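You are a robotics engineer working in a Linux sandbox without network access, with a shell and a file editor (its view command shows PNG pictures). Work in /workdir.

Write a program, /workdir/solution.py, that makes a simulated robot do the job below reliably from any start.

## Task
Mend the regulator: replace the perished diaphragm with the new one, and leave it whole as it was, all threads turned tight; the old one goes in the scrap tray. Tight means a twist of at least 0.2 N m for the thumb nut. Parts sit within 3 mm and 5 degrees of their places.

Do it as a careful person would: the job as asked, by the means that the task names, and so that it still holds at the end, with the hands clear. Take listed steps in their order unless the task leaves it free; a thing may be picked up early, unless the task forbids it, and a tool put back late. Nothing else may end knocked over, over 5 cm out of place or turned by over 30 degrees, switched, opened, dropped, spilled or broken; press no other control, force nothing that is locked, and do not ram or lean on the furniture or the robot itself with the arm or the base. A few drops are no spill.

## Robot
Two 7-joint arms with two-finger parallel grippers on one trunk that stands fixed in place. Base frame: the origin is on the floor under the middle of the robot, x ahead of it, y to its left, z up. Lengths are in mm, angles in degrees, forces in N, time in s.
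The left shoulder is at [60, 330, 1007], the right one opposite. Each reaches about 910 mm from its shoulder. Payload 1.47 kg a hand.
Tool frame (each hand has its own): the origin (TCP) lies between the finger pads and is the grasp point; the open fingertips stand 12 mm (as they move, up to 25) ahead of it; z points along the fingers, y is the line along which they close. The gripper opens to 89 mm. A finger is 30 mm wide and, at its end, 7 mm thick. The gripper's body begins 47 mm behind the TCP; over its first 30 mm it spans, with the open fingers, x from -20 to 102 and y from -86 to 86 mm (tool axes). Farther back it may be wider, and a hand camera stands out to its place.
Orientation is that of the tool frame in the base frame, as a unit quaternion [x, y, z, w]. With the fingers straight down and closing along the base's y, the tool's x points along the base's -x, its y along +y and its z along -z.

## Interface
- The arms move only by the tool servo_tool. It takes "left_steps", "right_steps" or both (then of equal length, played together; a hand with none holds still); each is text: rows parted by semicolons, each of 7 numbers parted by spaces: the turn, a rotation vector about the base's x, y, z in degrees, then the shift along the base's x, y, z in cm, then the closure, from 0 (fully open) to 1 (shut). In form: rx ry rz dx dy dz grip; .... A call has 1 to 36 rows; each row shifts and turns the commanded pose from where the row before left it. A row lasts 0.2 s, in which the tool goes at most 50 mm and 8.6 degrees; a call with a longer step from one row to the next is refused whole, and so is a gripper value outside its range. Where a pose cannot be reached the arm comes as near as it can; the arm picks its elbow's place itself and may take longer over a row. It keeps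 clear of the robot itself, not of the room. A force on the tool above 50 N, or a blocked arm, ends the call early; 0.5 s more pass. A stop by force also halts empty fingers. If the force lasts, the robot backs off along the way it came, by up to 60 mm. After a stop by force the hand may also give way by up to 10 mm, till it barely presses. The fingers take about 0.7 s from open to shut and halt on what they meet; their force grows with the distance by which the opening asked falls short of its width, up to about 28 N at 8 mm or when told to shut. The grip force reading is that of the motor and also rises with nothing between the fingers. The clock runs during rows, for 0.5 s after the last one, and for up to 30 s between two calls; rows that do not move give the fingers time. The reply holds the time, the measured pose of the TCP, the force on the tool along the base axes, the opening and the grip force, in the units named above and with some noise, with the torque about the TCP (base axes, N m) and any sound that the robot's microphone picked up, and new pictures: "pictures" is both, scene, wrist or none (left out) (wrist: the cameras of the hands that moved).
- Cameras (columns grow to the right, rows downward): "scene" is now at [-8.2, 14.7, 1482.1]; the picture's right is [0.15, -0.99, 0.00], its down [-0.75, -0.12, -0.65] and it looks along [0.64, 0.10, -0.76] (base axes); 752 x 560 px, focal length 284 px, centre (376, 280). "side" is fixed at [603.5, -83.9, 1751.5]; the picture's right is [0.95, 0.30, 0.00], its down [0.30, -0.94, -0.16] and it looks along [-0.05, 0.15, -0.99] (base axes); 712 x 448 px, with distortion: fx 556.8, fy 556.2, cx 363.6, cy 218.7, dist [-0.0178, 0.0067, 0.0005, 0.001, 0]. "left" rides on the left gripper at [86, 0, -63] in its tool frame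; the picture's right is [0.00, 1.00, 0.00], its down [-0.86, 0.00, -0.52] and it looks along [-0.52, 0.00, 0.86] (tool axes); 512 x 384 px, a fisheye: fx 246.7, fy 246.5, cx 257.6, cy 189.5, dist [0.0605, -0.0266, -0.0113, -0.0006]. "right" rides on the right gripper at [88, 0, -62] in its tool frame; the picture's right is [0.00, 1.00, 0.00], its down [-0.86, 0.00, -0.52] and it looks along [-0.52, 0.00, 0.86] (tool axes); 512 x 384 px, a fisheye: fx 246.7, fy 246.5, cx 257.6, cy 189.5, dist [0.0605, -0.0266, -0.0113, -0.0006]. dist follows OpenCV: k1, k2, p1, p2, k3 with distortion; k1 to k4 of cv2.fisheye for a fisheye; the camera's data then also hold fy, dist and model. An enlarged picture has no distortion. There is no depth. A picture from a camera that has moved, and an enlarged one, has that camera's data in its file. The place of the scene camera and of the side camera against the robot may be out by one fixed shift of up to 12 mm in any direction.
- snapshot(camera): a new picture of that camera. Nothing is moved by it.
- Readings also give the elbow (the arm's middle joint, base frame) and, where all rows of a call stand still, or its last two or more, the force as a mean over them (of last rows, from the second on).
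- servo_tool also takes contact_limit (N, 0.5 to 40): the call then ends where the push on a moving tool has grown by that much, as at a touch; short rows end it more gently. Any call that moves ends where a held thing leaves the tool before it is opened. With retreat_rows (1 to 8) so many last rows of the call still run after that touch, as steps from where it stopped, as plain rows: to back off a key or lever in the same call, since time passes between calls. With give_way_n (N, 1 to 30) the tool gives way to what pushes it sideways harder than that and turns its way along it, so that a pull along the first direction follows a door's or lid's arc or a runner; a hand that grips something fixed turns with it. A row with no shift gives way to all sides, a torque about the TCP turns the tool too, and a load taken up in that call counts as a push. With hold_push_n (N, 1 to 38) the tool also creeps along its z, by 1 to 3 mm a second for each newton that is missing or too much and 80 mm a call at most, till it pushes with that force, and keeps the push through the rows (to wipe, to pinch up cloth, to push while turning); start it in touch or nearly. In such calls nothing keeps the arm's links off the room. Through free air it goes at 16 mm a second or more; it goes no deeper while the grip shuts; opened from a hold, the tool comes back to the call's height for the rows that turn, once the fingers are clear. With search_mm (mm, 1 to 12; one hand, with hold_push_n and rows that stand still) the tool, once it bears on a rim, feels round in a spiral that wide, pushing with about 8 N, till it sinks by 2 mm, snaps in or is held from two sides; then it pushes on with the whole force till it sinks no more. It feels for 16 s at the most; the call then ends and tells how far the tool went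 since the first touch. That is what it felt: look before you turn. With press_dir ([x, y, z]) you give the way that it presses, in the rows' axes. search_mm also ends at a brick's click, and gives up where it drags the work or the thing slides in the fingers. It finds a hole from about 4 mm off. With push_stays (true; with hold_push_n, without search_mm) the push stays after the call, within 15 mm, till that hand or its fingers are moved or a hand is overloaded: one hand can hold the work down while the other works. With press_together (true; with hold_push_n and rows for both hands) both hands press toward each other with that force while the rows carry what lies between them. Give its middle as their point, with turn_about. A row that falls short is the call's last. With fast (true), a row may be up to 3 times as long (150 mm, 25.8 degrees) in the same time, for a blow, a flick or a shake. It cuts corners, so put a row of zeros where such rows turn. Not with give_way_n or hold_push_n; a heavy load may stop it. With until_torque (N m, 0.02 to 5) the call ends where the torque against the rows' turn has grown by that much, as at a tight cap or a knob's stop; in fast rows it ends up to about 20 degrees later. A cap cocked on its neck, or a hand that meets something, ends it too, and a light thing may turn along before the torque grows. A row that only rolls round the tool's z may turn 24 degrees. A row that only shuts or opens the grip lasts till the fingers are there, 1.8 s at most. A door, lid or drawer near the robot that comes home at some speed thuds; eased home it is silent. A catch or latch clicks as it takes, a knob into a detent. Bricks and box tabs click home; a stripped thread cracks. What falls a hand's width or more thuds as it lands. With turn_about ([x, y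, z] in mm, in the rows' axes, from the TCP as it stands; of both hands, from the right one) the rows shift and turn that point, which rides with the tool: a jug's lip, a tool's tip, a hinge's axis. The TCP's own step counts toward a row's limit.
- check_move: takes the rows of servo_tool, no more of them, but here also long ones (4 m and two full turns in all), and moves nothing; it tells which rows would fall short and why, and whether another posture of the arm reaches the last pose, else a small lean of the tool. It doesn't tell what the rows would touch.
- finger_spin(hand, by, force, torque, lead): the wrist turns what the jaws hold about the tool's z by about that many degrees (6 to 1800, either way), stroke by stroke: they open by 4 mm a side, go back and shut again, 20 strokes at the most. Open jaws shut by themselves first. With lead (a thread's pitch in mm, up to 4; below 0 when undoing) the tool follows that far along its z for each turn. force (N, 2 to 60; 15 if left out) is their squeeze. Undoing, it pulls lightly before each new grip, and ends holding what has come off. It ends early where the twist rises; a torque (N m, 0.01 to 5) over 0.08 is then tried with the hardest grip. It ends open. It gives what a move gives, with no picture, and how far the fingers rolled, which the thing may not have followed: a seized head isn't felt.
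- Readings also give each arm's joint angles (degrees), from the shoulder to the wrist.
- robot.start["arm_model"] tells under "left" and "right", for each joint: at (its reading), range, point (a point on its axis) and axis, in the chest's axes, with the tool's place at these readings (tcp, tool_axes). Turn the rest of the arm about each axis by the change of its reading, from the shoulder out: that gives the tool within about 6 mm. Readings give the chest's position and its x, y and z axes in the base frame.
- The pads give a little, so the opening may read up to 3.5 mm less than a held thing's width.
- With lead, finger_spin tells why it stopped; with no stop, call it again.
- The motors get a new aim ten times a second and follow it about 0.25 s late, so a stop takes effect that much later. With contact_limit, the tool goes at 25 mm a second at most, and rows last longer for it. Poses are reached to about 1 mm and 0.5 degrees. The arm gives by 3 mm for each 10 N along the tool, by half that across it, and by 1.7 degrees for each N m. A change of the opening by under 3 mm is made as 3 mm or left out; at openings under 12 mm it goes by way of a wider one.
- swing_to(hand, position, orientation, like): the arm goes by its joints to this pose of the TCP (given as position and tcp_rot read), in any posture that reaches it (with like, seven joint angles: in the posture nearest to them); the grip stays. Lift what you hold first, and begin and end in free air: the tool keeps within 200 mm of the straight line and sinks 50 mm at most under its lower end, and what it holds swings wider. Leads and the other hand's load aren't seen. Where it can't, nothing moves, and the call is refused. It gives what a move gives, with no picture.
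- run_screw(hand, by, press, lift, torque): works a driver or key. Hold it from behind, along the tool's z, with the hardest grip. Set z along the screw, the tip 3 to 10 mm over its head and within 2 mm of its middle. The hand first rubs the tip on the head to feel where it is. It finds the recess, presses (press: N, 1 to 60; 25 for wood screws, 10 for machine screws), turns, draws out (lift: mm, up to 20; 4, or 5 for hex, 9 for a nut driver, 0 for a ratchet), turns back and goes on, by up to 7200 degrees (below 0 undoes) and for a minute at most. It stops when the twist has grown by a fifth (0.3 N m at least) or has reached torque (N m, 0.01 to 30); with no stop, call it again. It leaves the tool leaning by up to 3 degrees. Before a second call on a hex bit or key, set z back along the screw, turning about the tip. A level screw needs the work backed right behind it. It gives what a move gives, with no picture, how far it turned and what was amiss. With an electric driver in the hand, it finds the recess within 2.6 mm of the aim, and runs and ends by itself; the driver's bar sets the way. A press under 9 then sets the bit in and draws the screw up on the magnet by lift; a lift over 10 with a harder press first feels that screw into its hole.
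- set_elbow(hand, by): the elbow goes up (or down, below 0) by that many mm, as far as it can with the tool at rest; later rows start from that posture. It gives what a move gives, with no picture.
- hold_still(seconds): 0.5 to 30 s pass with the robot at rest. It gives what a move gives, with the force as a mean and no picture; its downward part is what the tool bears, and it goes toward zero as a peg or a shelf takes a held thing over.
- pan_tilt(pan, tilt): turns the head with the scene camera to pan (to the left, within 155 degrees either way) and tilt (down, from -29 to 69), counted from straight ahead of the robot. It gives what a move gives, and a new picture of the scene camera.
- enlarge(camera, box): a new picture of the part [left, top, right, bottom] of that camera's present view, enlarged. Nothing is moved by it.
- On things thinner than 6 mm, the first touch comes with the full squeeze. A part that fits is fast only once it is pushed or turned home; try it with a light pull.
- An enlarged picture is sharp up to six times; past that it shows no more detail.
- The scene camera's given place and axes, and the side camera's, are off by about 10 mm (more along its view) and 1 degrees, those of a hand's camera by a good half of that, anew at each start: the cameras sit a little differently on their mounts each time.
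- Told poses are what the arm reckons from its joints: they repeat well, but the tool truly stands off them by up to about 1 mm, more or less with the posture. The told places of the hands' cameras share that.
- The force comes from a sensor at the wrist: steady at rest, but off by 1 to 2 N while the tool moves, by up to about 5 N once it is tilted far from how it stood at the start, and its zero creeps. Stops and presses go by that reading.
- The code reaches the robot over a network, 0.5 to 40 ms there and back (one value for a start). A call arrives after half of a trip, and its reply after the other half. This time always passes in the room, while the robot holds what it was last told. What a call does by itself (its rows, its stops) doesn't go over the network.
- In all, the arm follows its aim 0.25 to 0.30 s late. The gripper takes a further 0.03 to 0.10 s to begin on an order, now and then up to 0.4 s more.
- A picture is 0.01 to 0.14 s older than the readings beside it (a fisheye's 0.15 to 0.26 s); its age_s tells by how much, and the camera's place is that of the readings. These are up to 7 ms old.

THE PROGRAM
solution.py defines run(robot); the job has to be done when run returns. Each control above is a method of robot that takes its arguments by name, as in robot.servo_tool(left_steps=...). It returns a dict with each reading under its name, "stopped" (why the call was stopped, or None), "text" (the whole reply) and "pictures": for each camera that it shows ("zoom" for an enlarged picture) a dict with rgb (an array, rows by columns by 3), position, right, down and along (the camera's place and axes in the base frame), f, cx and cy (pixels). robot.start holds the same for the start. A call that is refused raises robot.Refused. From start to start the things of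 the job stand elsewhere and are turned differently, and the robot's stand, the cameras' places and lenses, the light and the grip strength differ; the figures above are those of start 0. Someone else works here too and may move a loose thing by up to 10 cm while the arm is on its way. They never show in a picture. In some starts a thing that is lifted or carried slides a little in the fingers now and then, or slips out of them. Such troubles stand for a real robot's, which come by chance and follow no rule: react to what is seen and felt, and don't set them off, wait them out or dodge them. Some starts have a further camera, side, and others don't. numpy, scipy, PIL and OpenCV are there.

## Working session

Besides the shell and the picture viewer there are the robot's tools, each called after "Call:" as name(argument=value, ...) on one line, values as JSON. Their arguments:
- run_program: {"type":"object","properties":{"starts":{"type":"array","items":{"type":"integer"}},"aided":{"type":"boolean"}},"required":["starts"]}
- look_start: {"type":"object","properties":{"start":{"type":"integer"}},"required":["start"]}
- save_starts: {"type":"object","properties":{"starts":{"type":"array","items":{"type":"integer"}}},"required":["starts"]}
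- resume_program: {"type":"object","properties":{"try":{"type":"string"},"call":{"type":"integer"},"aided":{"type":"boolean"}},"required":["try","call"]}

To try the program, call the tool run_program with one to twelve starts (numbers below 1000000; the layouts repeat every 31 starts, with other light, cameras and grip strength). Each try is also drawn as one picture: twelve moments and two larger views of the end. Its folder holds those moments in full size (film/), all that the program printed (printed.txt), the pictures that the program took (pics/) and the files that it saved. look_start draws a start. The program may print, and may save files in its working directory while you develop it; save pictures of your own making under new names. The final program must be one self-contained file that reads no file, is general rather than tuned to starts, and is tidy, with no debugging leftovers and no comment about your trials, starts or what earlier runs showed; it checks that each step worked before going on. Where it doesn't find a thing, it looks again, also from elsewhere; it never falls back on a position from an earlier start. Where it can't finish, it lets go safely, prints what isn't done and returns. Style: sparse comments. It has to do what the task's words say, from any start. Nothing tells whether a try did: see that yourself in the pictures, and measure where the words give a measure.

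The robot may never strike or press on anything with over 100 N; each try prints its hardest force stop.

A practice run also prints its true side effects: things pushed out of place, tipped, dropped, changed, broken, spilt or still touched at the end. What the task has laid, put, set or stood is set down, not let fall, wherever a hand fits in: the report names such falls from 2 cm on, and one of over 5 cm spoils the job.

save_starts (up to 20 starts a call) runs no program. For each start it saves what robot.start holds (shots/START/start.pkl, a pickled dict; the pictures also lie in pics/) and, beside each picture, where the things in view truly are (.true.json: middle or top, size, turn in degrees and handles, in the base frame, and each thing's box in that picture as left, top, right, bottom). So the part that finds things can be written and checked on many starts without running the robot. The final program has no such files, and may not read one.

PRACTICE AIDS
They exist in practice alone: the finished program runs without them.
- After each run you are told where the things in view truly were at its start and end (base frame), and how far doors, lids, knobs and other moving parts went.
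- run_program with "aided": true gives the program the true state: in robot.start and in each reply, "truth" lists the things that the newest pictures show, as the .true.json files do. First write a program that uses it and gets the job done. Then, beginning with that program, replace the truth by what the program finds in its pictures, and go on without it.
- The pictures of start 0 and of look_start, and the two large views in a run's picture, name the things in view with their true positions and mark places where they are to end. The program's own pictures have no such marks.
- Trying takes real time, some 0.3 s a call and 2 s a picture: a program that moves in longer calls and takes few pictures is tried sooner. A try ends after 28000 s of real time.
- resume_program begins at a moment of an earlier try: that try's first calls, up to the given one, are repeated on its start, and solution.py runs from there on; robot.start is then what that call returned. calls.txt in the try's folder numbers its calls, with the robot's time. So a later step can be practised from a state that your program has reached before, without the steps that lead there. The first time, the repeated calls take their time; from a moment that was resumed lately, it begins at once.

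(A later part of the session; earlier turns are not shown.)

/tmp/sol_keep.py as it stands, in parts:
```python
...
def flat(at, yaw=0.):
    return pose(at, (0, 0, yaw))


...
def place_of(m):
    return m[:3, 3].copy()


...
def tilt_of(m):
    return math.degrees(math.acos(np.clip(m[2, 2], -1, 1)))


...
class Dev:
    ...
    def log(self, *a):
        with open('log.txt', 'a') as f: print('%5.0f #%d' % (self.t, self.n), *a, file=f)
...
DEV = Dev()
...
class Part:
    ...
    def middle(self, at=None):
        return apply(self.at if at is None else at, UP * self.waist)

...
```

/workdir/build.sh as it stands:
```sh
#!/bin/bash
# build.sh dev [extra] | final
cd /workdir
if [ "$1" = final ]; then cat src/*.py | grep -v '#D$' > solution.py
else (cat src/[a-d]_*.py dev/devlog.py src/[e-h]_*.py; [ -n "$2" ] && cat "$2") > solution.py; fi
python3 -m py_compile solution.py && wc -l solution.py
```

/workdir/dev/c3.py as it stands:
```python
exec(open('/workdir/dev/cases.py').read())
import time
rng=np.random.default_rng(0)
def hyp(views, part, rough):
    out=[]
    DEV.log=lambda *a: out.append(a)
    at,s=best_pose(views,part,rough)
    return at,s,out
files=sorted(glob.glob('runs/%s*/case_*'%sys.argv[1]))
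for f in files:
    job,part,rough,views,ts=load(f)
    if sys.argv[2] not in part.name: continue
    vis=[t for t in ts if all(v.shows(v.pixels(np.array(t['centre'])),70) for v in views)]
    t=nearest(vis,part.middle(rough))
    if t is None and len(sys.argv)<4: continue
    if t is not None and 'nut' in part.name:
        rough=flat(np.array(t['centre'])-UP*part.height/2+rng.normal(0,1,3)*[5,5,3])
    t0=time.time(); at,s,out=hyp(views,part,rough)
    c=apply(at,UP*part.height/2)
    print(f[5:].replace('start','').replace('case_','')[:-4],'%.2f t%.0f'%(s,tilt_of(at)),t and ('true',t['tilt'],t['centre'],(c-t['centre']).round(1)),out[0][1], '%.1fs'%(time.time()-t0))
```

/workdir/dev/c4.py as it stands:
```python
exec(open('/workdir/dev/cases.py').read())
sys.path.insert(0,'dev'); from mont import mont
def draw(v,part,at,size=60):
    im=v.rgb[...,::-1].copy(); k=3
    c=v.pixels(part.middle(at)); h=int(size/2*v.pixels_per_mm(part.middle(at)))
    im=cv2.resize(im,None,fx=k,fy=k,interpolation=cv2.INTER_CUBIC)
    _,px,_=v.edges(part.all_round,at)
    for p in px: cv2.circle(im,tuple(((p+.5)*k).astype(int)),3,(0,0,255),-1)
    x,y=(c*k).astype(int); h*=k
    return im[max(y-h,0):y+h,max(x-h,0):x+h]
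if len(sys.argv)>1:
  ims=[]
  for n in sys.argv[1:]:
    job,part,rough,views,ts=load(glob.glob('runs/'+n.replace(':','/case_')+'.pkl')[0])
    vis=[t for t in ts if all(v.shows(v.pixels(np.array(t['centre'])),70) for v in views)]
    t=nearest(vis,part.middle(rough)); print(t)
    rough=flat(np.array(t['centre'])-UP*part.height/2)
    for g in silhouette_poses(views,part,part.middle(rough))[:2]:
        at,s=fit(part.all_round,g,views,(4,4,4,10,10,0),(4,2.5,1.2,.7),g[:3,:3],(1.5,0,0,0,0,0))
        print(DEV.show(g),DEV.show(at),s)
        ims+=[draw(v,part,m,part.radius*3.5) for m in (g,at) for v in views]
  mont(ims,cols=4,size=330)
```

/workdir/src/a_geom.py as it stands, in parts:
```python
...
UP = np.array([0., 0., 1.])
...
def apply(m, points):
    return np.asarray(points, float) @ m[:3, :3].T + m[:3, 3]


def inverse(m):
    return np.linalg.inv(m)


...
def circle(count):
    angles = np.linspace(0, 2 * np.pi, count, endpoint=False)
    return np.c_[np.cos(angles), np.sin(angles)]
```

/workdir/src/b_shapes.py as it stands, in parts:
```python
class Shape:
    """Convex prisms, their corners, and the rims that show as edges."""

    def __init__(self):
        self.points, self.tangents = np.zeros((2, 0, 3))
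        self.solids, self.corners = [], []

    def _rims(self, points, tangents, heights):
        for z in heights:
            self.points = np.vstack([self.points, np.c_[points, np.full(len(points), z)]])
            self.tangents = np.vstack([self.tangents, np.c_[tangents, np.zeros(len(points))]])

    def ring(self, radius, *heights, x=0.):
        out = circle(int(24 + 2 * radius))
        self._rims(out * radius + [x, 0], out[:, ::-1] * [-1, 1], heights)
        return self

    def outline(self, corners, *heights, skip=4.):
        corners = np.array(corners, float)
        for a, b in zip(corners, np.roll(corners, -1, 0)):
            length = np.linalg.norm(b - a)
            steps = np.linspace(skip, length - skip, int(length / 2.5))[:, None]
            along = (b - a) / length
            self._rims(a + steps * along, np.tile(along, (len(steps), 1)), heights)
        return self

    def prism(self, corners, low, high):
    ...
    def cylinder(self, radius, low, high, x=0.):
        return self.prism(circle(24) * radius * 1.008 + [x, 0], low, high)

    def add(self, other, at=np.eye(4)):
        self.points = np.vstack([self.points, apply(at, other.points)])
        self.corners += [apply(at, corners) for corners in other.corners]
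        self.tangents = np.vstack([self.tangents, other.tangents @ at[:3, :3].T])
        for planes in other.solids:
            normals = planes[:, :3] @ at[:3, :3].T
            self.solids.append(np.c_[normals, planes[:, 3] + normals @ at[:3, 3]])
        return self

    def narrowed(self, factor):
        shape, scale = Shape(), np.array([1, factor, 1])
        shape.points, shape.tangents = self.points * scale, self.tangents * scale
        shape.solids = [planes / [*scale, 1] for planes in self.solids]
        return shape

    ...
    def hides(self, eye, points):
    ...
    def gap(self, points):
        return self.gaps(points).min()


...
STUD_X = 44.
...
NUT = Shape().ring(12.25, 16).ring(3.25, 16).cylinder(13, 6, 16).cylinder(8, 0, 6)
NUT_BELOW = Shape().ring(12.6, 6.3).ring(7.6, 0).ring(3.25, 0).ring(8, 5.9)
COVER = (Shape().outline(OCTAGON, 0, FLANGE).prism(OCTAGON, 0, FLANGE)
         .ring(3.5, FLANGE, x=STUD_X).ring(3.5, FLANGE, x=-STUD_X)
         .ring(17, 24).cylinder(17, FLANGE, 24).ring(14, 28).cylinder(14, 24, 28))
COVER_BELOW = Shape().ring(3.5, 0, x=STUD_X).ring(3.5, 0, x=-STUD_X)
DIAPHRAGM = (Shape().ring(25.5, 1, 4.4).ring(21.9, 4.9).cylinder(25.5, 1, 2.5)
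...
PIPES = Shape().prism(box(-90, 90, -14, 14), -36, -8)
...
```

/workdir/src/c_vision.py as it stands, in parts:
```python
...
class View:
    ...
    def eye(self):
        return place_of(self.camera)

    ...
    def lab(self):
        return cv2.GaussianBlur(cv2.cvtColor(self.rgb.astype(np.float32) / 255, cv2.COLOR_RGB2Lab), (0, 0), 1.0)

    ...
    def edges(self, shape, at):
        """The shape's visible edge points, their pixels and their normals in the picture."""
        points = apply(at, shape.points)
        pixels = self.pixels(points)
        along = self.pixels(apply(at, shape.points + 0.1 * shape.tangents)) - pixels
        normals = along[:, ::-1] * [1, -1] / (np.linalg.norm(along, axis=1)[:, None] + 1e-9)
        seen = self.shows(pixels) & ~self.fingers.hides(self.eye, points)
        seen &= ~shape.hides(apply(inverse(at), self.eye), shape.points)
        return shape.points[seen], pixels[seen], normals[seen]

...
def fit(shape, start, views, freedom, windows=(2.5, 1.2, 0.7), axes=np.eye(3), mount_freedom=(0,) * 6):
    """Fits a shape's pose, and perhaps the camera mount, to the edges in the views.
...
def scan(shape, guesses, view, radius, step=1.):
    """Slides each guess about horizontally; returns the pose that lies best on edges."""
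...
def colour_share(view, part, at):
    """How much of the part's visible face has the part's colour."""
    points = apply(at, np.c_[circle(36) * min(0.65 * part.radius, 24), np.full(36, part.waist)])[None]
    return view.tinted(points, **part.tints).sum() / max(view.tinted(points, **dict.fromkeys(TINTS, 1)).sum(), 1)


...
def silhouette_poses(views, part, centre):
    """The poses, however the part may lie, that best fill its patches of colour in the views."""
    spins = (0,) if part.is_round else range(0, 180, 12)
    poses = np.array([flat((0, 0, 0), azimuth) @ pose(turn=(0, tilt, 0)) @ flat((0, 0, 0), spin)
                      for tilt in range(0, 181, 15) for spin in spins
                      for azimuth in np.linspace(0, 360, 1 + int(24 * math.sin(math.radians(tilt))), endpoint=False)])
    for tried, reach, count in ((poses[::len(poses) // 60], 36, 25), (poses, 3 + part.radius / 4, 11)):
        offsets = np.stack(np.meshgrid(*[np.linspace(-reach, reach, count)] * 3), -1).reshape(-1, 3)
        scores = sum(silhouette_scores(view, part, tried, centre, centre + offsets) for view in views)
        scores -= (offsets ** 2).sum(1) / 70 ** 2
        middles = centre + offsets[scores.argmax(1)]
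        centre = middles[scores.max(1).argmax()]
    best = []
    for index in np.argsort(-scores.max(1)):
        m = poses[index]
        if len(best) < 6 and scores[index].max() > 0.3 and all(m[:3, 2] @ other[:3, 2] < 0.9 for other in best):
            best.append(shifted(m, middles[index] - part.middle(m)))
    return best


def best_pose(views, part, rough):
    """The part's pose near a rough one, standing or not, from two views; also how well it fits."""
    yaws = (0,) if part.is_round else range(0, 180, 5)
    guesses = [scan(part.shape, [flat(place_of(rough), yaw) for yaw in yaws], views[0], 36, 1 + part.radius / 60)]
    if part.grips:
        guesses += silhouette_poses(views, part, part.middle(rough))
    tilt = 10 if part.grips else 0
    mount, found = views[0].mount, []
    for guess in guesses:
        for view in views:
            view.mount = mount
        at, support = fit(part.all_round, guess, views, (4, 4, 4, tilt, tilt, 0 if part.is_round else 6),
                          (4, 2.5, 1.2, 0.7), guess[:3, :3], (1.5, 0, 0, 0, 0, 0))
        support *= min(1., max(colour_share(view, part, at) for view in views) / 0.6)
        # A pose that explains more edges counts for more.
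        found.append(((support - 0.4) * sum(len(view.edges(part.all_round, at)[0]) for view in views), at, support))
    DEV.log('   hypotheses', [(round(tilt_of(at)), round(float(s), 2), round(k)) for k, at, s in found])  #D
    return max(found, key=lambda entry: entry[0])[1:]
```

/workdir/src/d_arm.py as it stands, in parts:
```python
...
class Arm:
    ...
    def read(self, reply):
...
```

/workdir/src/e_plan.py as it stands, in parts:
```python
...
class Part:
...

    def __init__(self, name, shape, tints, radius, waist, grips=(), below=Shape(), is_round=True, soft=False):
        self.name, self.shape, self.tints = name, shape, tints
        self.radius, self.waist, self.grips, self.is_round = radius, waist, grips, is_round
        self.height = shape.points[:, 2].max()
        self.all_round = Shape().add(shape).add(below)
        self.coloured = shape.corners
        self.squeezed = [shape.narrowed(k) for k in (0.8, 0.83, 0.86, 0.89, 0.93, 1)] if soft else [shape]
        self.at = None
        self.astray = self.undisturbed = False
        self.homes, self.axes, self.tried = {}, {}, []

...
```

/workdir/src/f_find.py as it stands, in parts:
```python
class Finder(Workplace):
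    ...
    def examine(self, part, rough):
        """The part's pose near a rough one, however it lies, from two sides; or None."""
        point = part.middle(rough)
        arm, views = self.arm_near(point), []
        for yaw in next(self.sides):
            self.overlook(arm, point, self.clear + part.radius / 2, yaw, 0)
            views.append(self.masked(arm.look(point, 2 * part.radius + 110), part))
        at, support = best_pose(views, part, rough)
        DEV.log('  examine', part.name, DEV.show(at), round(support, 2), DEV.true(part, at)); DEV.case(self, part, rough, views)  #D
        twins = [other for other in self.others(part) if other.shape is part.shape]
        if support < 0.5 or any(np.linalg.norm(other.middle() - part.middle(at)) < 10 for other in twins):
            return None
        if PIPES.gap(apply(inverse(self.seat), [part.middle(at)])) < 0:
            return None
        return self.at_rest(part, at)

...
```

View /workdir/v.png

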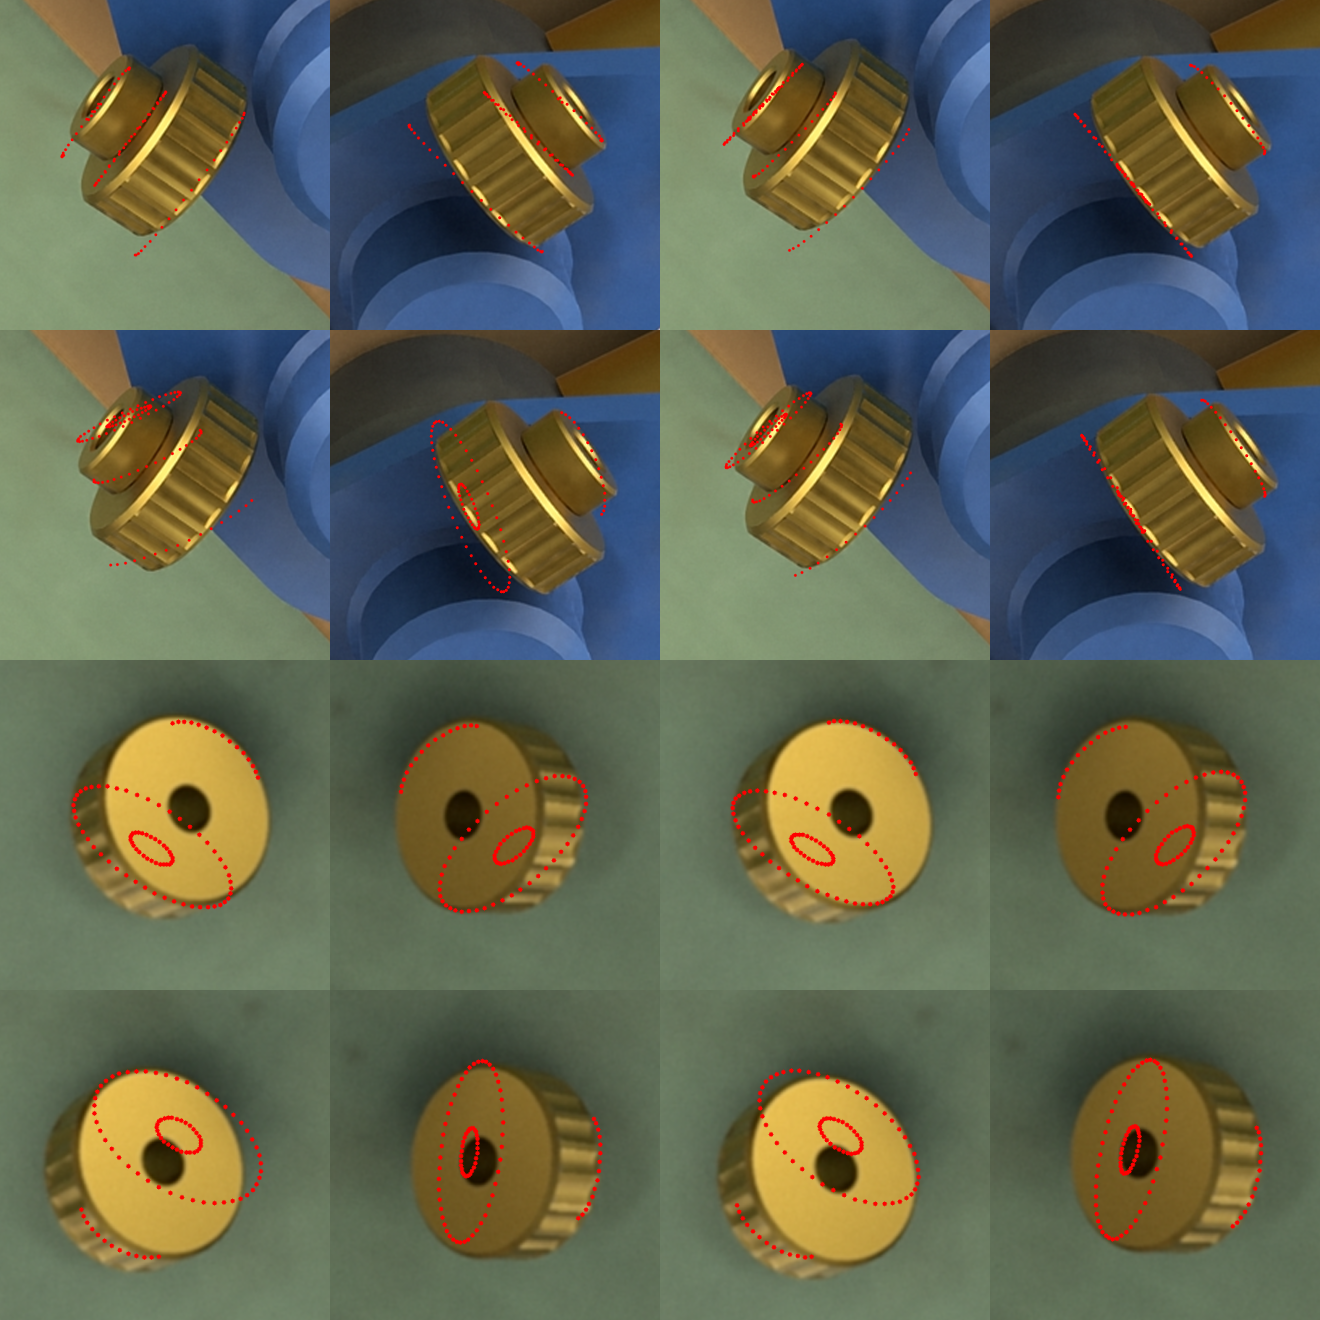

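```bash
cd /workdir; python3 - <<'EOF'
def sub(p, old, new):
    s=open(p).read(); assert s.count(old)==1, (p, old, s.count(old)); open(p,'w').write(s.replace(old,new))
p='src/b_shapes.py'
sub(p, '''    """Convex prisms, their corners, and the rims that show as edges."""

    def __init__(self):
        self.points, self.tangents = np.zeros((2, 0, 3))
        self.solids, self.corners = [], []

    def _rims(self, points, tangents, heights):
        for z in heights:
            self.points = np.vstack([self.points, np.c_[points, np.full(len(points), z)]])
            self.tangents = np.vstack([self.tangents, np.c_[tangents, np.zeros(len(points))]])

    def ring(self, radius, *heights, x=0.):
        out = circle(int(24 + 2 * radius))
        self._rims(out * radius + [x, 0], out[:, ::-1] * [-1, 1], heights)
        return self
''', '''    """Convex prisms, and the points that show as edges; those with a normal show only on the contour."""

    def __init__(self):
        self.points, self.tangents, self.normals = np.zeros((3, 0, 3))
        self.solids, self.corners = [], []

    def _edges(self, points, heights, tangents, normals=(0, 0, 0)):
        for z in heights:
            self.points = np.vstack([self.points, points + UP * z])
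            self.tangents = np.vstack([self.tangents, np.broadcast_to(tangents, points.shape)])
            self.normals = np.vstack([self.normals, np.broadcast_to(normals, points.shape)])
        return self

    def ring(self, radius, *heights, x=0.):
        out = circle(int(24 + 2 * radius))
        return self._edges(out * radius + [x, 0, 0], heights, np.cross(UP, out))

    def contour(self, radius, low, high):
        return self._edges(circle(48) * radius, np.arange(low, high, 0.8), UP, circle(48))
''')
sub(p, '''        corners = np.array(corners, float)
        for a, b in zip(corners, np.roll(corners, -1, 0)):
            length = np.linalg.norm(b - a)
            steps = np.linspace(skip, length - skip, int(length / 2.5))[:, None]
            along = (b - a) / length
            self._rims(a + steps * along, np.tile(along, (len(steps), 1)), heights)
        return self
''', '''        corners = np.c_[corners, np.zeros(len(corners))]
        for a, b in zip(corners, np.roll(corners, -1, 0)):
            length = np.linalg.norm(b - a)
            steps = np.linspace(skip, length - skip, int(length / 2.5))[:, None]
            self._edges(a + steps * (b - a) / length, heights, (b - a) / length)
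        return self
''')
sub(p, "circle(24) * radius * 1.008 + [x, 0]", "circle(24)[:, :2] * radius * 1.008 + [x, 0]")
sub(p, '''other.tangents @ at[:3, :3].T])
''', '''other.tangents @ at[:3, :3].T])
        self.normals = np.vstack([self.normals, other.normals @ at[:3, :3].T])
''')
sub(p, "shape.points, shape.tangents = self.points * scale, self.tangents * scale", "shape.points, shape.tangents, shape.normals = self.points * scale, self.tangents * scale, self.normals")
sub(p, "NUT_BELOW = Shape().ring(12.6, 6.3).ring(7.6, 0).ring(3.25, 0).ring(8, 5.9)\n",
"""NUT_ALL_ROUND = (Shape().ring(12.25, 16).ring(3.25, 0, 16).ring(12.6, 6.3).contour(12.9, 7.5, 15).cylinder(12.2, 6.3, 16)
                 .ring(7.6, 0).ring(8, 5.9).contour(8, 1.2, 5.5).cylinder(7.6, 0, 6.3))
""")
sub(p, "COVER_BELOW = Shape().ring(3.5, 0, x=STUD_X).ring(3.5, 0, x=-STUD_X)", "COVER_ALL_ROUND = Shape().add(COVER).ring(3.5, 0, x=STUD_X).ring(3.5, 0, x=-STUD_X)")
sub('src/a_geom.py', "np.c_[np.cos(angles), np.sin(angles)]", "np.c_[np.cos(angles), np.sin(angles), np.zeros(count)]")
p='src/c_vision.py'
sub(p, '''        seen &= ~shape.hides(apply(inverse(at), self.eye), shape.points)
''', '''        eye = apply(inverse(at), self.eye)
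        seen &= ~shape.hides(eye, shape.points)
        seen &= np.abs(((eye - shape.points) * shape.normals).sum(1)) < 0.065 * np.linalg.norm(eye[:2])
''')
sub(p, "np.c_[circle(36) * min(0.65 * part.radius, 24), np.full(36, part.waist)])[None]", "circle(36) * min(0.65 * part.radius, 24) + UP * part.waist)[None]")
sub(p, "if len(best) < 6 and scores[index].max() > 0.3 and all(m[:3, 2] @ other[:3, 2] < 0.9 for other in best):", "if len(best) < 30 and scores[index].max() > 0.3 and all(m[:3, 2] @ other[:3, 2] < 0.95 for other in best):")
sub(p, "for k, at, s in found])  #D", "for k, at, s in sorted(found, key=lambda e: -e[0])[:6]])  #D")
p='src/e_plan.py'
sub(p, "below=Shape(), ", "all_round=None, ")
sub(p, "Shape().add(shape).add(below)", "all_round or shape")
sub(p, "NUT_BELOW", "NUT_ALL_ROUND"); sub(p, "COVER_BELOW", "COVER_ALL_ROUND")
EOF
grep -n 'circle(' src/*.py; ./build.sh dev; python3 dev/c3.py 018 nut 2>&1 | sed 's/np.float32//g; s/np.float64//g; s/array//' | cut -c1-250; python3 dev/c4.py 018_start2:101 018_start6:179
```

```text
src/a_geom.py:90:def circle(count):
src/b_shapes.py:18:        out = circle(int(24 + 2 * radius))
src/b_shapes.py:22:        return self._edges(circle(48) * radius, np.arange(low, high, 0.8), UP, circle(48))
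src/b_shapes.py:42:        return self.prism(circle(24)[:, :2] * radius * 1.008 + [x, 0], low, high)
src/c_vision.py:209:    points = apply(at, circle(36) * min(0.65 * part.radius, 24) + UP * part.waist)[None]
1520 solution.py
018_10/116 0.89 t1 ('true', 0, [655.0, 24.0, 822.0], ([0.4, 1.1, 0.3])) [(1, 0.89, 122), (1, 0.88, 119), (4, 0.78, 96), (132, 0.46, 23), (24, 0.48, 21), (23, 0.45, 13)] 3.4s
018_10/150 0.90 t0 ('true', 0, [655.0, 24.0, 822.0], ([0.4, 1. , 0.7])) [(0, 0.9, 124), (32, 0.54, 41), (39, 0.5, 26), (63, 0.46, 15), (80, 0.43, 10), (82, 0.43, 9)] 3.3s
018_10/199 0.91 t0 ('true', 0, [655.0, 23.0, 822.0], ([0.4, 1.3, 0.7])) [(0, 0.91, 128), (10, 0.58, 46), (64, 0.5, 27), (64, 0.46, 20), (26, 0.46, 17), (103, 0.44, 15)] 3.1s
018_10/229 0.91 t1 ('true', 0, [655.0, 23.0, 822.0], ([0.4, 1.1, 0.7])) [(1, 0.91, 128), (3, 0.86, 114), (32, 0.53, 36), (64, 0.5, 28), (25, 0.49, 23), (134, 0.46, 23)] 3.3s
018_10/269 0.82 t2 ('true', 0, [655.0, 23.0, 822.0], ([0.6, 1.4, 0.5])) [(2, 0.82, 105), (4, 0.78, 95), (24, 0.5, 26), (133, 0.45, 17), (100, 0.45, 16), (103, 0.45, 16)] 3.3s
018_10/295 0.86 t1 ('true', 0, [655.0, 23.0, 822.0], ([0.6, 1.3, 0.5])) [(1, 0.86, 115), (7, 0.78, 94), (7, 0.74, 86), (57, 0.51, 29), (136, 0.46, 22), (63, 0.48, 21)] 3.2s
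018_10/317 0.92 t0 ('true', 0, [655.0, 23.0, 822.0], ([0.4, 1.2, 0.9])) [(0, 0.92, 129), (0, 0.9, 126), (11, 0.55, 38), (64, 0.5, 29), (133, 0.46, 23), (100, 0.45, 19)] 3.1s
018_10/347 0.91 t1 ('true', 0, [655.0, 23.0, 822.0], ([0. , 1. , 0.6])) [(1, 0.91, 132), (3, 0.81, 102), (8, 0.76, 88), (32, 0.58, 52), (132, 0.47, 29), (64, 0.49, 26)] 3.1s
018_10/388 0.91 t3 ('true', 0, [551.0, 5.0, 748.0], ([0.9, 0.6, 1.2])) [(3, 0.91, 127), (1, 0.86, 116), (3, 0.85, 113), (4, 0.85, 112), (5, 0.82, 110), (15, 0.57, 44)] 3.2s
018_10/437 0.82 t1 ('true', 0, [711.0, -160.0, 748.0], ([0.7, 0.5, 0.3])) [(1, 0.82, 105), (4, 0.72, 82), (4, 0.71, 78), (11, 0.7, 76), (12, 0.67, 68), (7, 0.67, 67)] 3.7s
018_15/112 0.88 t0 ('true', 0, [655.0, -27.0, 822.0], ([-1.4,  0.9, -0.1])) [(0, 0.88, 119), (0, 0.88, 119), (2, 0.85, 112), (13, 0.57, 43), (47, 0.49, 24), (72, 0.45, 16)] 3.6s
018_15/207 0.00 t2 ('true', 0, [545.0, -25.0, 748.0], ([-1.1,  0.3, -0.4])) [(2, 0.0, -100)] 0.6s
018_15/238 0.00 t1 ('true', 0, [545.0, -25.0, 748.0], ([-1.6,  0.9, -0.7])) [(1, 0.0, -100)] 0.6s
018_15/244 0.85 t1 ('true', 0, [655.0, -114.0, 822.0], ([-0.8,  0. , -0.3])) [(1, 0.85, 113), (0, 0.85, 112), (6, 0.75, 87), (5, 0.71, 79), (5, 0.54, 35), (46, 0.53, 35)] 3.8s
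018_15/277 0.89 t2 ('true', 0, [561.0, 124.0, 748.0], ([ 0.6, -0.3, -0.3])) [(2, 0.89, 122), (1, 0.87, 117), (2, 0.83, 108), (7, 0.74, 85), (8, 0.74, 85), (31, 0.51, 28)] 3.2s
018_2/101 0.68 t89 ('true', 90, [629.0, -98.0, 820.0], ([-1.2,  0.1, -0.1])) [(89, 0.68, 107), (78, 0.6, 66), (79, 0.54, 51), (88, 0.5, 40), (110, 0.49, 35), (114, 0.48, 32)] 3.0s
018_2/121 0.86 t3 ('true', 0, [550.0, -88.0, 748.0], ([-0.1,  1.5, -0.6])) [(3, 0.86, 116), (2, 0.84, 110), (1, 0.82, 104), (3, 0.78, 96), (3, 0.78, 94), (7, 0.73, 82)] 3.4s
018_2/195 0.00 t3 ('true', 0, [550.0, -88.0, 748.0], ([ 0.1,  0.7, -0.5])) [(3, 0.0, -100)] 0.7s
018_2/232 0.77 t3 ('true', 0, [655.0, -164.0, 822.0], ([-0.4,  0.1, -0.8])) [(3, 0.77, 92), (3, 0.74, 85), (13, 0.57, 45), (58, 0.49, 25), (18, 0.5, 25), (97, 0.46, 21)] 3.5s
018_2/245 0.88 t1 ('true', 0, [655.0, -164.0, 822.0], ([-0.4,  0.5, -0.8])) [(1, 0.88, 119), (1, 0.83, 107), (4, 0.81, 102), (49, 0.54, 36), (62, 0.48, 22), (64, 0.47, 19)] 3.3s
018_2/249 0.61 t2 ('true', 0, [655.0, -164.0, 822.0], ([2.2, 1. , 2.1])) [(2, 0.61, 53), (31, 0.5, 32), (40, 0.48, 25), (23, 0.48, 22), (67, 0.47, 22), (57, 0.46, 19)] 3.9s
018_2/263 0.00 t1 ('true', 0, [550.0, -88.0, 748.0], ([-0.4,  0.8, -0.6])) [(1, 0.0, -100)] 0.8s
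018_2/298 0.00 t3 ('true', 0, [550.0, -88.0, 748.0], ([ 0.1,  0.6, -1.3])) [(3, 0.0, -100)] 0.8s
018_2/323 0.84 t1 ('true', 0, [655.0, -164.0, 822.0], ([-0.2,  0.3, -0.7])) [(1, 0.84, 110), (1, 0.82, 105), (1, 0.82, 105), (8, 0.68, 70), (57, 0.55, 41), (16, 0.54, 36)] 4.0s
018_2/341 0.00 t9 ('true', 0, [550.0, -88.0, 748.0], ([-1.5,  0.6,  0.6])) [(9, 0.0, -100)] 0.6s
018_2/380 0.00 t3 ('true', 0, [550.0, -88.0, 748.0], ([ 0.3,  0.7, -0.7])) [(3, 0.0, -100)] 0.6s
018_2/418 0.00 t3 ('true', 0, [550.0, -88.0, 748.0], ([ 0.1,  0.7, -1.2])) [(3, 0.0, -100)] 0.6s
018_6/112 0.82 t5 ('true', 0, [655.0, 74.0, 822.0], ([ 0.9, -0. , -0.3])) [(5, 0.82, 103), (2, 0.81, 102), (134, 0.48, 30), (44, 0.49, 26), (64, 0.48, 21), (124, 0.44, 17)] 3.2s
018_6/179 0.90 t48 ('true', 48, [545.0, 114.0, 750.0], ([ 1. , -0.8, -0.2])) [(48, 0.9, 128), (48, 0.88, 123), (33, 0.49, 23), (29, 0.48, 21), (33, 0.48, 20), (55, 0.47, 20)] 4.6s
018_6/196 0.85 t2 ('true', 0, [540.0, 111.0, 748.0], ([ 0.7, -0.2, -0.3])) [(2, 0.85, 118), (1, 0.86, 115), (1, 0.81, 103), (7, 0.77, 93), (12, 0.64, 61), (9, 0.62, 54)] 3.3s
018_6/249 0.84 t7 ('true', 0, [754.0, -89.0, 748.0], ([ 0.6, -0.9, -0.8])) [(7, 0.84, 113), (6, 0.82, 104), (6, 0.81, 102), (6, 0.76, 89), (11, 0.7, 78), (11, 0.62, 54)] 3.3s
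{'name': 'thumb nut', 'centre': [629.0, -98.0, 820.0], 'size': [26.0, 25.0, 16.0], 'yaw': -169.0, 'tilt': 90, 'foot_top_z': [804.0, 837.0]}
[624.8 -91.6 820.4] y-75.0 t75.0 [626.  -91.7 819.1] y-74.4 t77.9 0.5943661971830986
[628.2 -90.8 819.8] y-86.4 t90.0 [627.1 -90.2 819.6] y-84.5 t88.5 0.626984126984127
{'name': 'thumb nut', 'centre': [545.0, 114.0, 750.0], 'size': [26.0, 25.0, 16.0], 'yaw': -154.0, 'tilt': 48, 'foot_top_z': [732.0, 769.0]}
[545.5 103.8 744.3] y84.7 t45.0 [546.3 103.6 743.8] y84.7 t44.4 0.3918918918918919
[543.2 119.7 748.4] y-75.0 t75.0 [544.2 119.9 749.1] y-75.2 t77.8 0.4033333333333333
```

```bash
cd /workdir; python3 - <<'EOF'
def sub(p, old, new):
    s=open(p).read(); assert s.count(old)==1, (p, old, s.count(old)); open(p,'w').write(s.replace(old,new))
p='src/c_vision.py'; s=open(p).read()
s=s[:s.index('def best_pose')]+'''def best_pose(views, part, rough):
    """The part's pose near a rough one, standing or not, from two views; also how well it fits."""
    mount, tilt = views[0].mount, 10 if part.grips else 0

    def refined(guess):
        for view in views:
            view.mount = mount
        at, support = fit(part.all_round, guess, views, (4, 4, 4, tilt, tilt, 0 if part.is_round else 6),
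                          (4, 2.5, 1.2, 0.7), guess[:3, :3], (1.5, 0, 0, 0, 0, 0))
        return at, support * min(1., max(colour_share(view, part, at) for view in views) / 0.6)

    def merit(found):
        """A pose that explains more edges counts for more."""
        return (found[1] - 0.4) * sum(len(view.edges(part.all_round, found[0])[0]) for view in views)

    yaws = (0,) if part.is_round else range(0, 180, 5)
    guesses = [scan(part.shape, [flat(place_of(rough), yaw) for yaw in yaws], views[0], 36, 1 + part.radius / 60)]
    if part.grips:
        guesses += silhouette_poses(views, part, part.middle(rough))
    for keep in (4, 2, 1):
        best = sorted(map(refined, guesses), key=merit, reverse=True)[:keep]
        if keep == 4: DEV.log('   hypotheses', [(round(tilt_of(at)), round(float(s), 2)) for at, s in best])  #D
        guesses = [at for at, _ in best]
    return best[0]
'''
open(p,'w').write(s)
sub('src/f_find.py', '''        if support < 0.5 or any(np.linalg.norm(other.middle() - part.middle(at)) < 10 for other in twins):
            return None
        if PIPES.gap(apply(inverse(self.seat), [part.middle(at)])) < 0:
            return None
''', '''        if (support < (0.58 if part in self.nuts else 0.45)
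                or any(np.linalg.norm(other.middle() - part.middle(at)) < 10 for other in twins)
                or PIPES.gap(apply(inverse(self.seat), [part.middle(at)])) < 0):
            return None
''')
EOF
./build.sh dev; python3 dev/c3.py 018_start[26] nut 2>&1 | sed 's/np.float32//g; s/np.float64//g; s/array//' | cut -c1-250;python3 dev/c3.py 018 tray 2>&1 | sed 's/np.float32//g; s/np.float64//g; s/array//' | cut -c1-250; python3 dev/c3.py 018_start6 dia 2>&1 | sed 's/np.float32//g; s/np.float64//g; s/array//' | cut -c1-250
```

```text
1526 solution.py
018_2/101 0.72 t88 ('true', 90, [629.0, -98.0, 820.0], ([-1.2,  0.2, -0.1])) [(89, 0.66), (79, 0.6), (79, 0.54), (88, 0.52)] 4.0s
018_2/121 0.84 t1 ('true', 0, [550.0, -88.0, 748.0], ([-0.4,  1.1, -0.7])) [(1, 0.9), (4, 0.85), (1, 0.83), (3, 0.79)] 3.5s
018_2/195 0.00 t4 ('true', 0, [550.0, -88.0, 748.0], ([ 0.1,  0.5, -0.6])) [(3, 0.0)] 0.7s
018_2/232 0.76 t3 ('true', 0, [655.0, -164.0, 822.0], ([-0.4,  0. , -0.8])) [(1, 0.81), (3, 0.77), (10, 0.6), (58, 0.49)] 3.6s
018_2/245 0.83 t1 ('true', 0, [655.0, -164.0, 822.0], ([-0.4,  0.4, -0.8])) [(1, 0.87), (2, 0.8), (8, 0.69), (18, 0.51)] 3.4s
018_2/249 0.90 t1 ('true', 0, [655.0, -164.0, 822.0], ([-0.1,  0.2, -0.6])) [(1, 0.9), (1, 0.9), (1, 0.88), (3, 0.86)] 3.8s
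018_2/263 0.00 t1 ('true', 0, [550.0, -88.0, 748.0], ([-0.4,  0.7, -0.6])) [(1, 0.0)] 0.7s
018_2/298 0.00 t4 ('true', 0, [550.0, -88.0, 748.0], ([ 0.1,  0.4, -1.3])) [(3, 0.0)] 0.7s
018_2/323 0.82 t1 ('true', 0, [655.0, -164.0, 822.0], ([-0.1,  0.2, -0.7])) [(1, 0.83), (1, 0.82), (5, 0.8), (3, 0.78)] 3.3s
018_2/341 0.00 t4 ('true', 0, [550.0, -88.0, 748.0], ([-0.5,  0.4, -0.9])) [(4, 0.0)] 0.7s
018_2/380 0.00 t4 ('true', 0, [550.0, -88.0, 748.0], ([ 0.3,  0.5, -0.9])) [(3, 0.0)] 0.7s
018_2/418 0.00 t4 ('true', 0, [550.0, -88.0, 748.0], ([ 0.1,  0.5, -1.3])) [(3, 0.0)] 0.7s
018_6/112 0.86 t0 ('true', 0, [655.0, 74.0, 822.0], ([ 0.8, -0.5, -0. ])) [(0, 0.83), (5, 0.79), (56, 0.53), (64, 0.48)] 3.3s
018_6/179 0.89 t48 ('true', 48, [545.0, 114.0, 750.0], ([ 1. , -0.8, -0.2])) [(48, 0.9), (48, 0.89), (47, 0.88), (47, 0.87)] 3.1s
018_6/196 0.88 t1 ('true', 0, [540.0, 111.0, 748.0], ([ 0.5, -0.6, -0.1])) [(0, 0.86), (1, 0.86), (1, 0.84), (12, 0.61)] 3.1s
018_6/249 0.79 t6 ('true', 0, [754.0, -89.0, 748.0], ([ 0.4, -0.8, -0.9])) [(2, 0.88), (7, 0.84), (5, 0.82), (5, 0.82)] 3.1s
018_10/042 0.87 t0 ('true', 0, [655.0, 250.0, 754.0], ([0.3, 1.1, 0.9])) [(0, 0.86)] 1.2s
018_15/042 0.65 t0 ('true', 0, [655.0, 200.0, 754.0], ([ 0.2,  0.4, -0.7])) [(0, 0.63)] 1.1s
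018_2/042 0.64 t0 ('true', 0, [655.0, 150.0, 754.0], ([-2.9,  0.1, -1.1])) [(0, 0.64)] 1.0s
018_6/042 0.81 t0 ('true', 0, [655.0, 300.0, 754.0], ([ 0.9, -0.4, -0.4])) [(0, 0.61)] 1.1s
018_6/052 0.84 t0 ('true', 0, [532.0, 21.0, 751.0], ([ 1. , -0.4, -0.2])) [(0, 0.84), (0, 0.84), (7, 0.65), (179, 0.91)] 2.8s
018_6/299 0.84 t0 ('true', 0, [532.0, 21.0, 751.0], ([ 0.9, -0.2, -0.1])) [(0, 0.84), (0, 0.83), (0, 0.83), (0, 0.83)] 2.9s
018_6/317 0.88 t142 ('true', 138, [750.0, 177.0, 752.0], ([ 1.2, -0. , -1.2])) [(138, 0.91), (138, 0.91), (138, 0.91), (138, 0.9)] 3.2s
018_6/337 0.83 t138 ('true', 138, [554.0, 226.0, 752.0], ([ 0.5, -0.5,  0.2])) [(138, 0.83), (142, 0.67), (142, 0.65), (138, 0.61)] 3.0s
018_6/357 0.85 t0 ('true', 0, [571.0, 189.0, 751.0], ([ 1.2, -0.7, -0.3])) [(0, 0.86), (3, 0.85), (0, 0.85), (0, 0.84)] 2.9s
018_6/370 0.81 t0 ('true', 0, [648.0, 206.0, 751.0], ([ 0.4, -0.8, -0.6])) [(0, 0.81), (0, 0.8), (0, 0.8), (1, 0.78)] 2.9s
018_6/386 0.81 t0 ('true', 0, [648.0, 206.0, 751.0], ([ 0.9, -0.8, -0.6])) [(0, 0.8), (0, 0.8), (179, 0.91), (179, 0.91)] 2.9s
018_6/399 0.80 t0 ('true', 0, [648.0, 206.0, 751.0], ([ 0.9, -1.1, -0.3])) [(0, 0.8), (0, 0.8), (3, 0.65), (179, 0.9)] 3.1s
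018_6/415 0.82 t0 ('true', 0, [649.0, 206.0, 751.0], ([ 0.3, -0.7, -0.2])) [(0, 0.81), (0, 0.81), (5, 0.7), (179, 0.91)] 3.0s
```

```bash
cd /workdir; python3 - <<'EOF'
def sub(p, old, new):
    s=open(p).read(); assert s.count(old)==1, (p, old, s.count(old)); open(p,'w').write(s.replace(old,new))
sub('src/c_vision.py','''    for keep in (4, 2, 1):
        best = sorted(map(refined, guesses), key=merit, reverse=True)[:keep]
''','''    best = []
    for keep in (4, 2, 1):
        best = sorted([*best, *map(refined, guesses)], key=merit, reverse=True)[:keep]
''')
EOF
./build.sh dev
```

```text
1527 solution.py
```

Call:
run_program(starts=[2,10,15,6], aided=true)

```text
start 2: the program ran to its end; ended at 1199 s after 560 calls; force stops 0; side effects: none; picture: runs/020_start2/film.png
truly, at the start (base frame, mm): new diaphragm middle [744.0, -109.0, 751.0], turned -40.0 degrees; regulator cover middle [655.0, -120.0, 814.0], turned -90.0 degrees; thumb nut middle [655.0, -76.0, 816.0], turned -90.0 degrees; thumb nut middle [655.0, -164.0, 816.0], turned -90.0 degrees; scrap top [655.0, 150.0, 744.0], turned -90.0 degrees; scrap tray middle [655.0, 150.0, 754.0], turned -90.0 degrees
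truly, at the end (base frame, mm): new diaphragm middle [655.0, -121.0, 806.0], turned 50.0 degrees; regulator cover middle [655.0, -120.0, 814.0], turned -91.0 degrees; thumb nut middle [655.0, -76.0, 816.0], turned -75.0 degrees; thumb nut middle [648.0, -151.0, 820.0], turned -80.0 degrees; perished diaphragm middle [656.0, 149.0, 755.0], turned 30.0 degrees; scrap top [655.0, 150.0, 744.0], turned -90.0 degrees
While fitting the second nut: row 2 steps farther than a row can; nothing moved.
While fitting the second nut: the thumb nut was not found.
While fitting the second nut: the thumb nut was not found.
While fitting the second nut: the thumb nut was not found.
While fitting the second nut: the thumb nut was not found.
While fitting the second nut: the thumb nut was not found.
While fitting the second nut: the thumb nut was not found.
Not done: fitting the second nut, checking that the second nut is tight, checking that the first nut is tight.

start 10: the program ran to its end; ended at 826 s after 351 calls; force stops 0; side effects: none; picture: runs/020_start10/film.png
truly, at the start (base frame, mm): new diaphragm middle [748.0, -90.0, 751.0], turned 157.0 degrees; regulator cover middle [655.0, -20.0, 814.0], turned -90.0 degrees; thumb nut middle [655.0, 24.0, 816.0], turned -90.0 degrees; thumb nut middle [655.0, -64.0, 816.0], turned -90.0 degrees; scrap top [655.0, 250.0, 744.0], turned -90.0 degrees
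truly, at the end (base frame, mm): new diaphragm middle [655.0, -20.0, 806.0], turned 127.0 degrees; regulator cover middle [655.0, -20.0, 814.0], turned -90.0 degrees; thumb nut middle [655.0, 24.0, 816.0], turned -75.0 degrees; thumb nut middle [655.0, -64.0, 816.0], turned -75.0 degrees; perished diaphragm middle [656.0, 249.0, 755.0], turned -90.0 degrees; scrap top [655.0, 250.0, 744.0], turned -90.0 degrees

start 15: the program ran to its end; ended at 769 s after 321 calls; force stops 0; side effects: none; picture: runs/020_start15/film.png
truly, at the start (base frame, mm): new diaphragm middle [601.0, -419.0, 751.0], turned -113.0 degrees; regulator cover middle [655.0, -70.0, 814.0], turned -90.0 degrees; thumb nut middle [655.0, -26.0, 816.0], turned -90.0 degrees; thumb nut middle [655.0, -114.0, 816.0], turned -90.0 degrees; scrap top [655.0, 200.0, 744.0], turned -90.0 degrees; scrap tray middle [655.0, 200.0, 754.0], turned -90.0 degrees
truly, at the end (base frame, mm): new diaphragm middle [655.0, -71.0, 806.0], turned -113.0 degrees; regulator cover middle [655.0, -70.0, 814.0], turned -90.0 degrees; thumb nut middle [655.0, -26.0, 816.0], turned -76.0 degrees; thumb nut middle [655.0, -114.0, 816.0], turned -78.0 degrees; perished diaphragm middle [655.0, 199.0, 755.0], turned -90.0 degrees; scrap top [655.0, 200.0, 744.0], turned -90.0 degrees

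start 6: the program ran to its end; ended at 872 s after 376 calls; force stops 0; side effects: none; picture: runs/020_start6/film.png
truly, at the start (base frame, mm): new diaphragm middle [532.0, 21.0, 751.0], turned -68.0 degrees; regulator cover middle [655.0, 30.0, 814.0], turned -90.0 degrees; thumb nut middle [655.0, 74.0, 816.0], turned -90.0 degrees; thumb nut middle [655.0, -14.0, 816.0], turned -90.0 degrees; scrap top [655.0, 300.0, 744.0], turned -90.0 degrees
truly, at the end (base frame, mm): new diaphragm middle [655.0, 30.0, 806.0], turned -69.0 degrees; regulator cover middle [655.0, 29.0, 814.0], turned -90.0 degrees; thumb nut middle [655.0, 74.0, 816.0], turned -77.0 degrees; thumb nut middle [655.0, -14.0, 816.0], turned -75.0 degrees; perished diaphragm middle [656.0, 300.0, 755.0], turned -90.0 degrees; scrap top [655.0, 300.0, 744.0], turned -90.0 degrees
While fitting the cover: the cover slipped out of the fingers.
While fitting the cover: the cover slipped out of the fingers.
While fitting the cover: the cover slipped out of the fingers.
```

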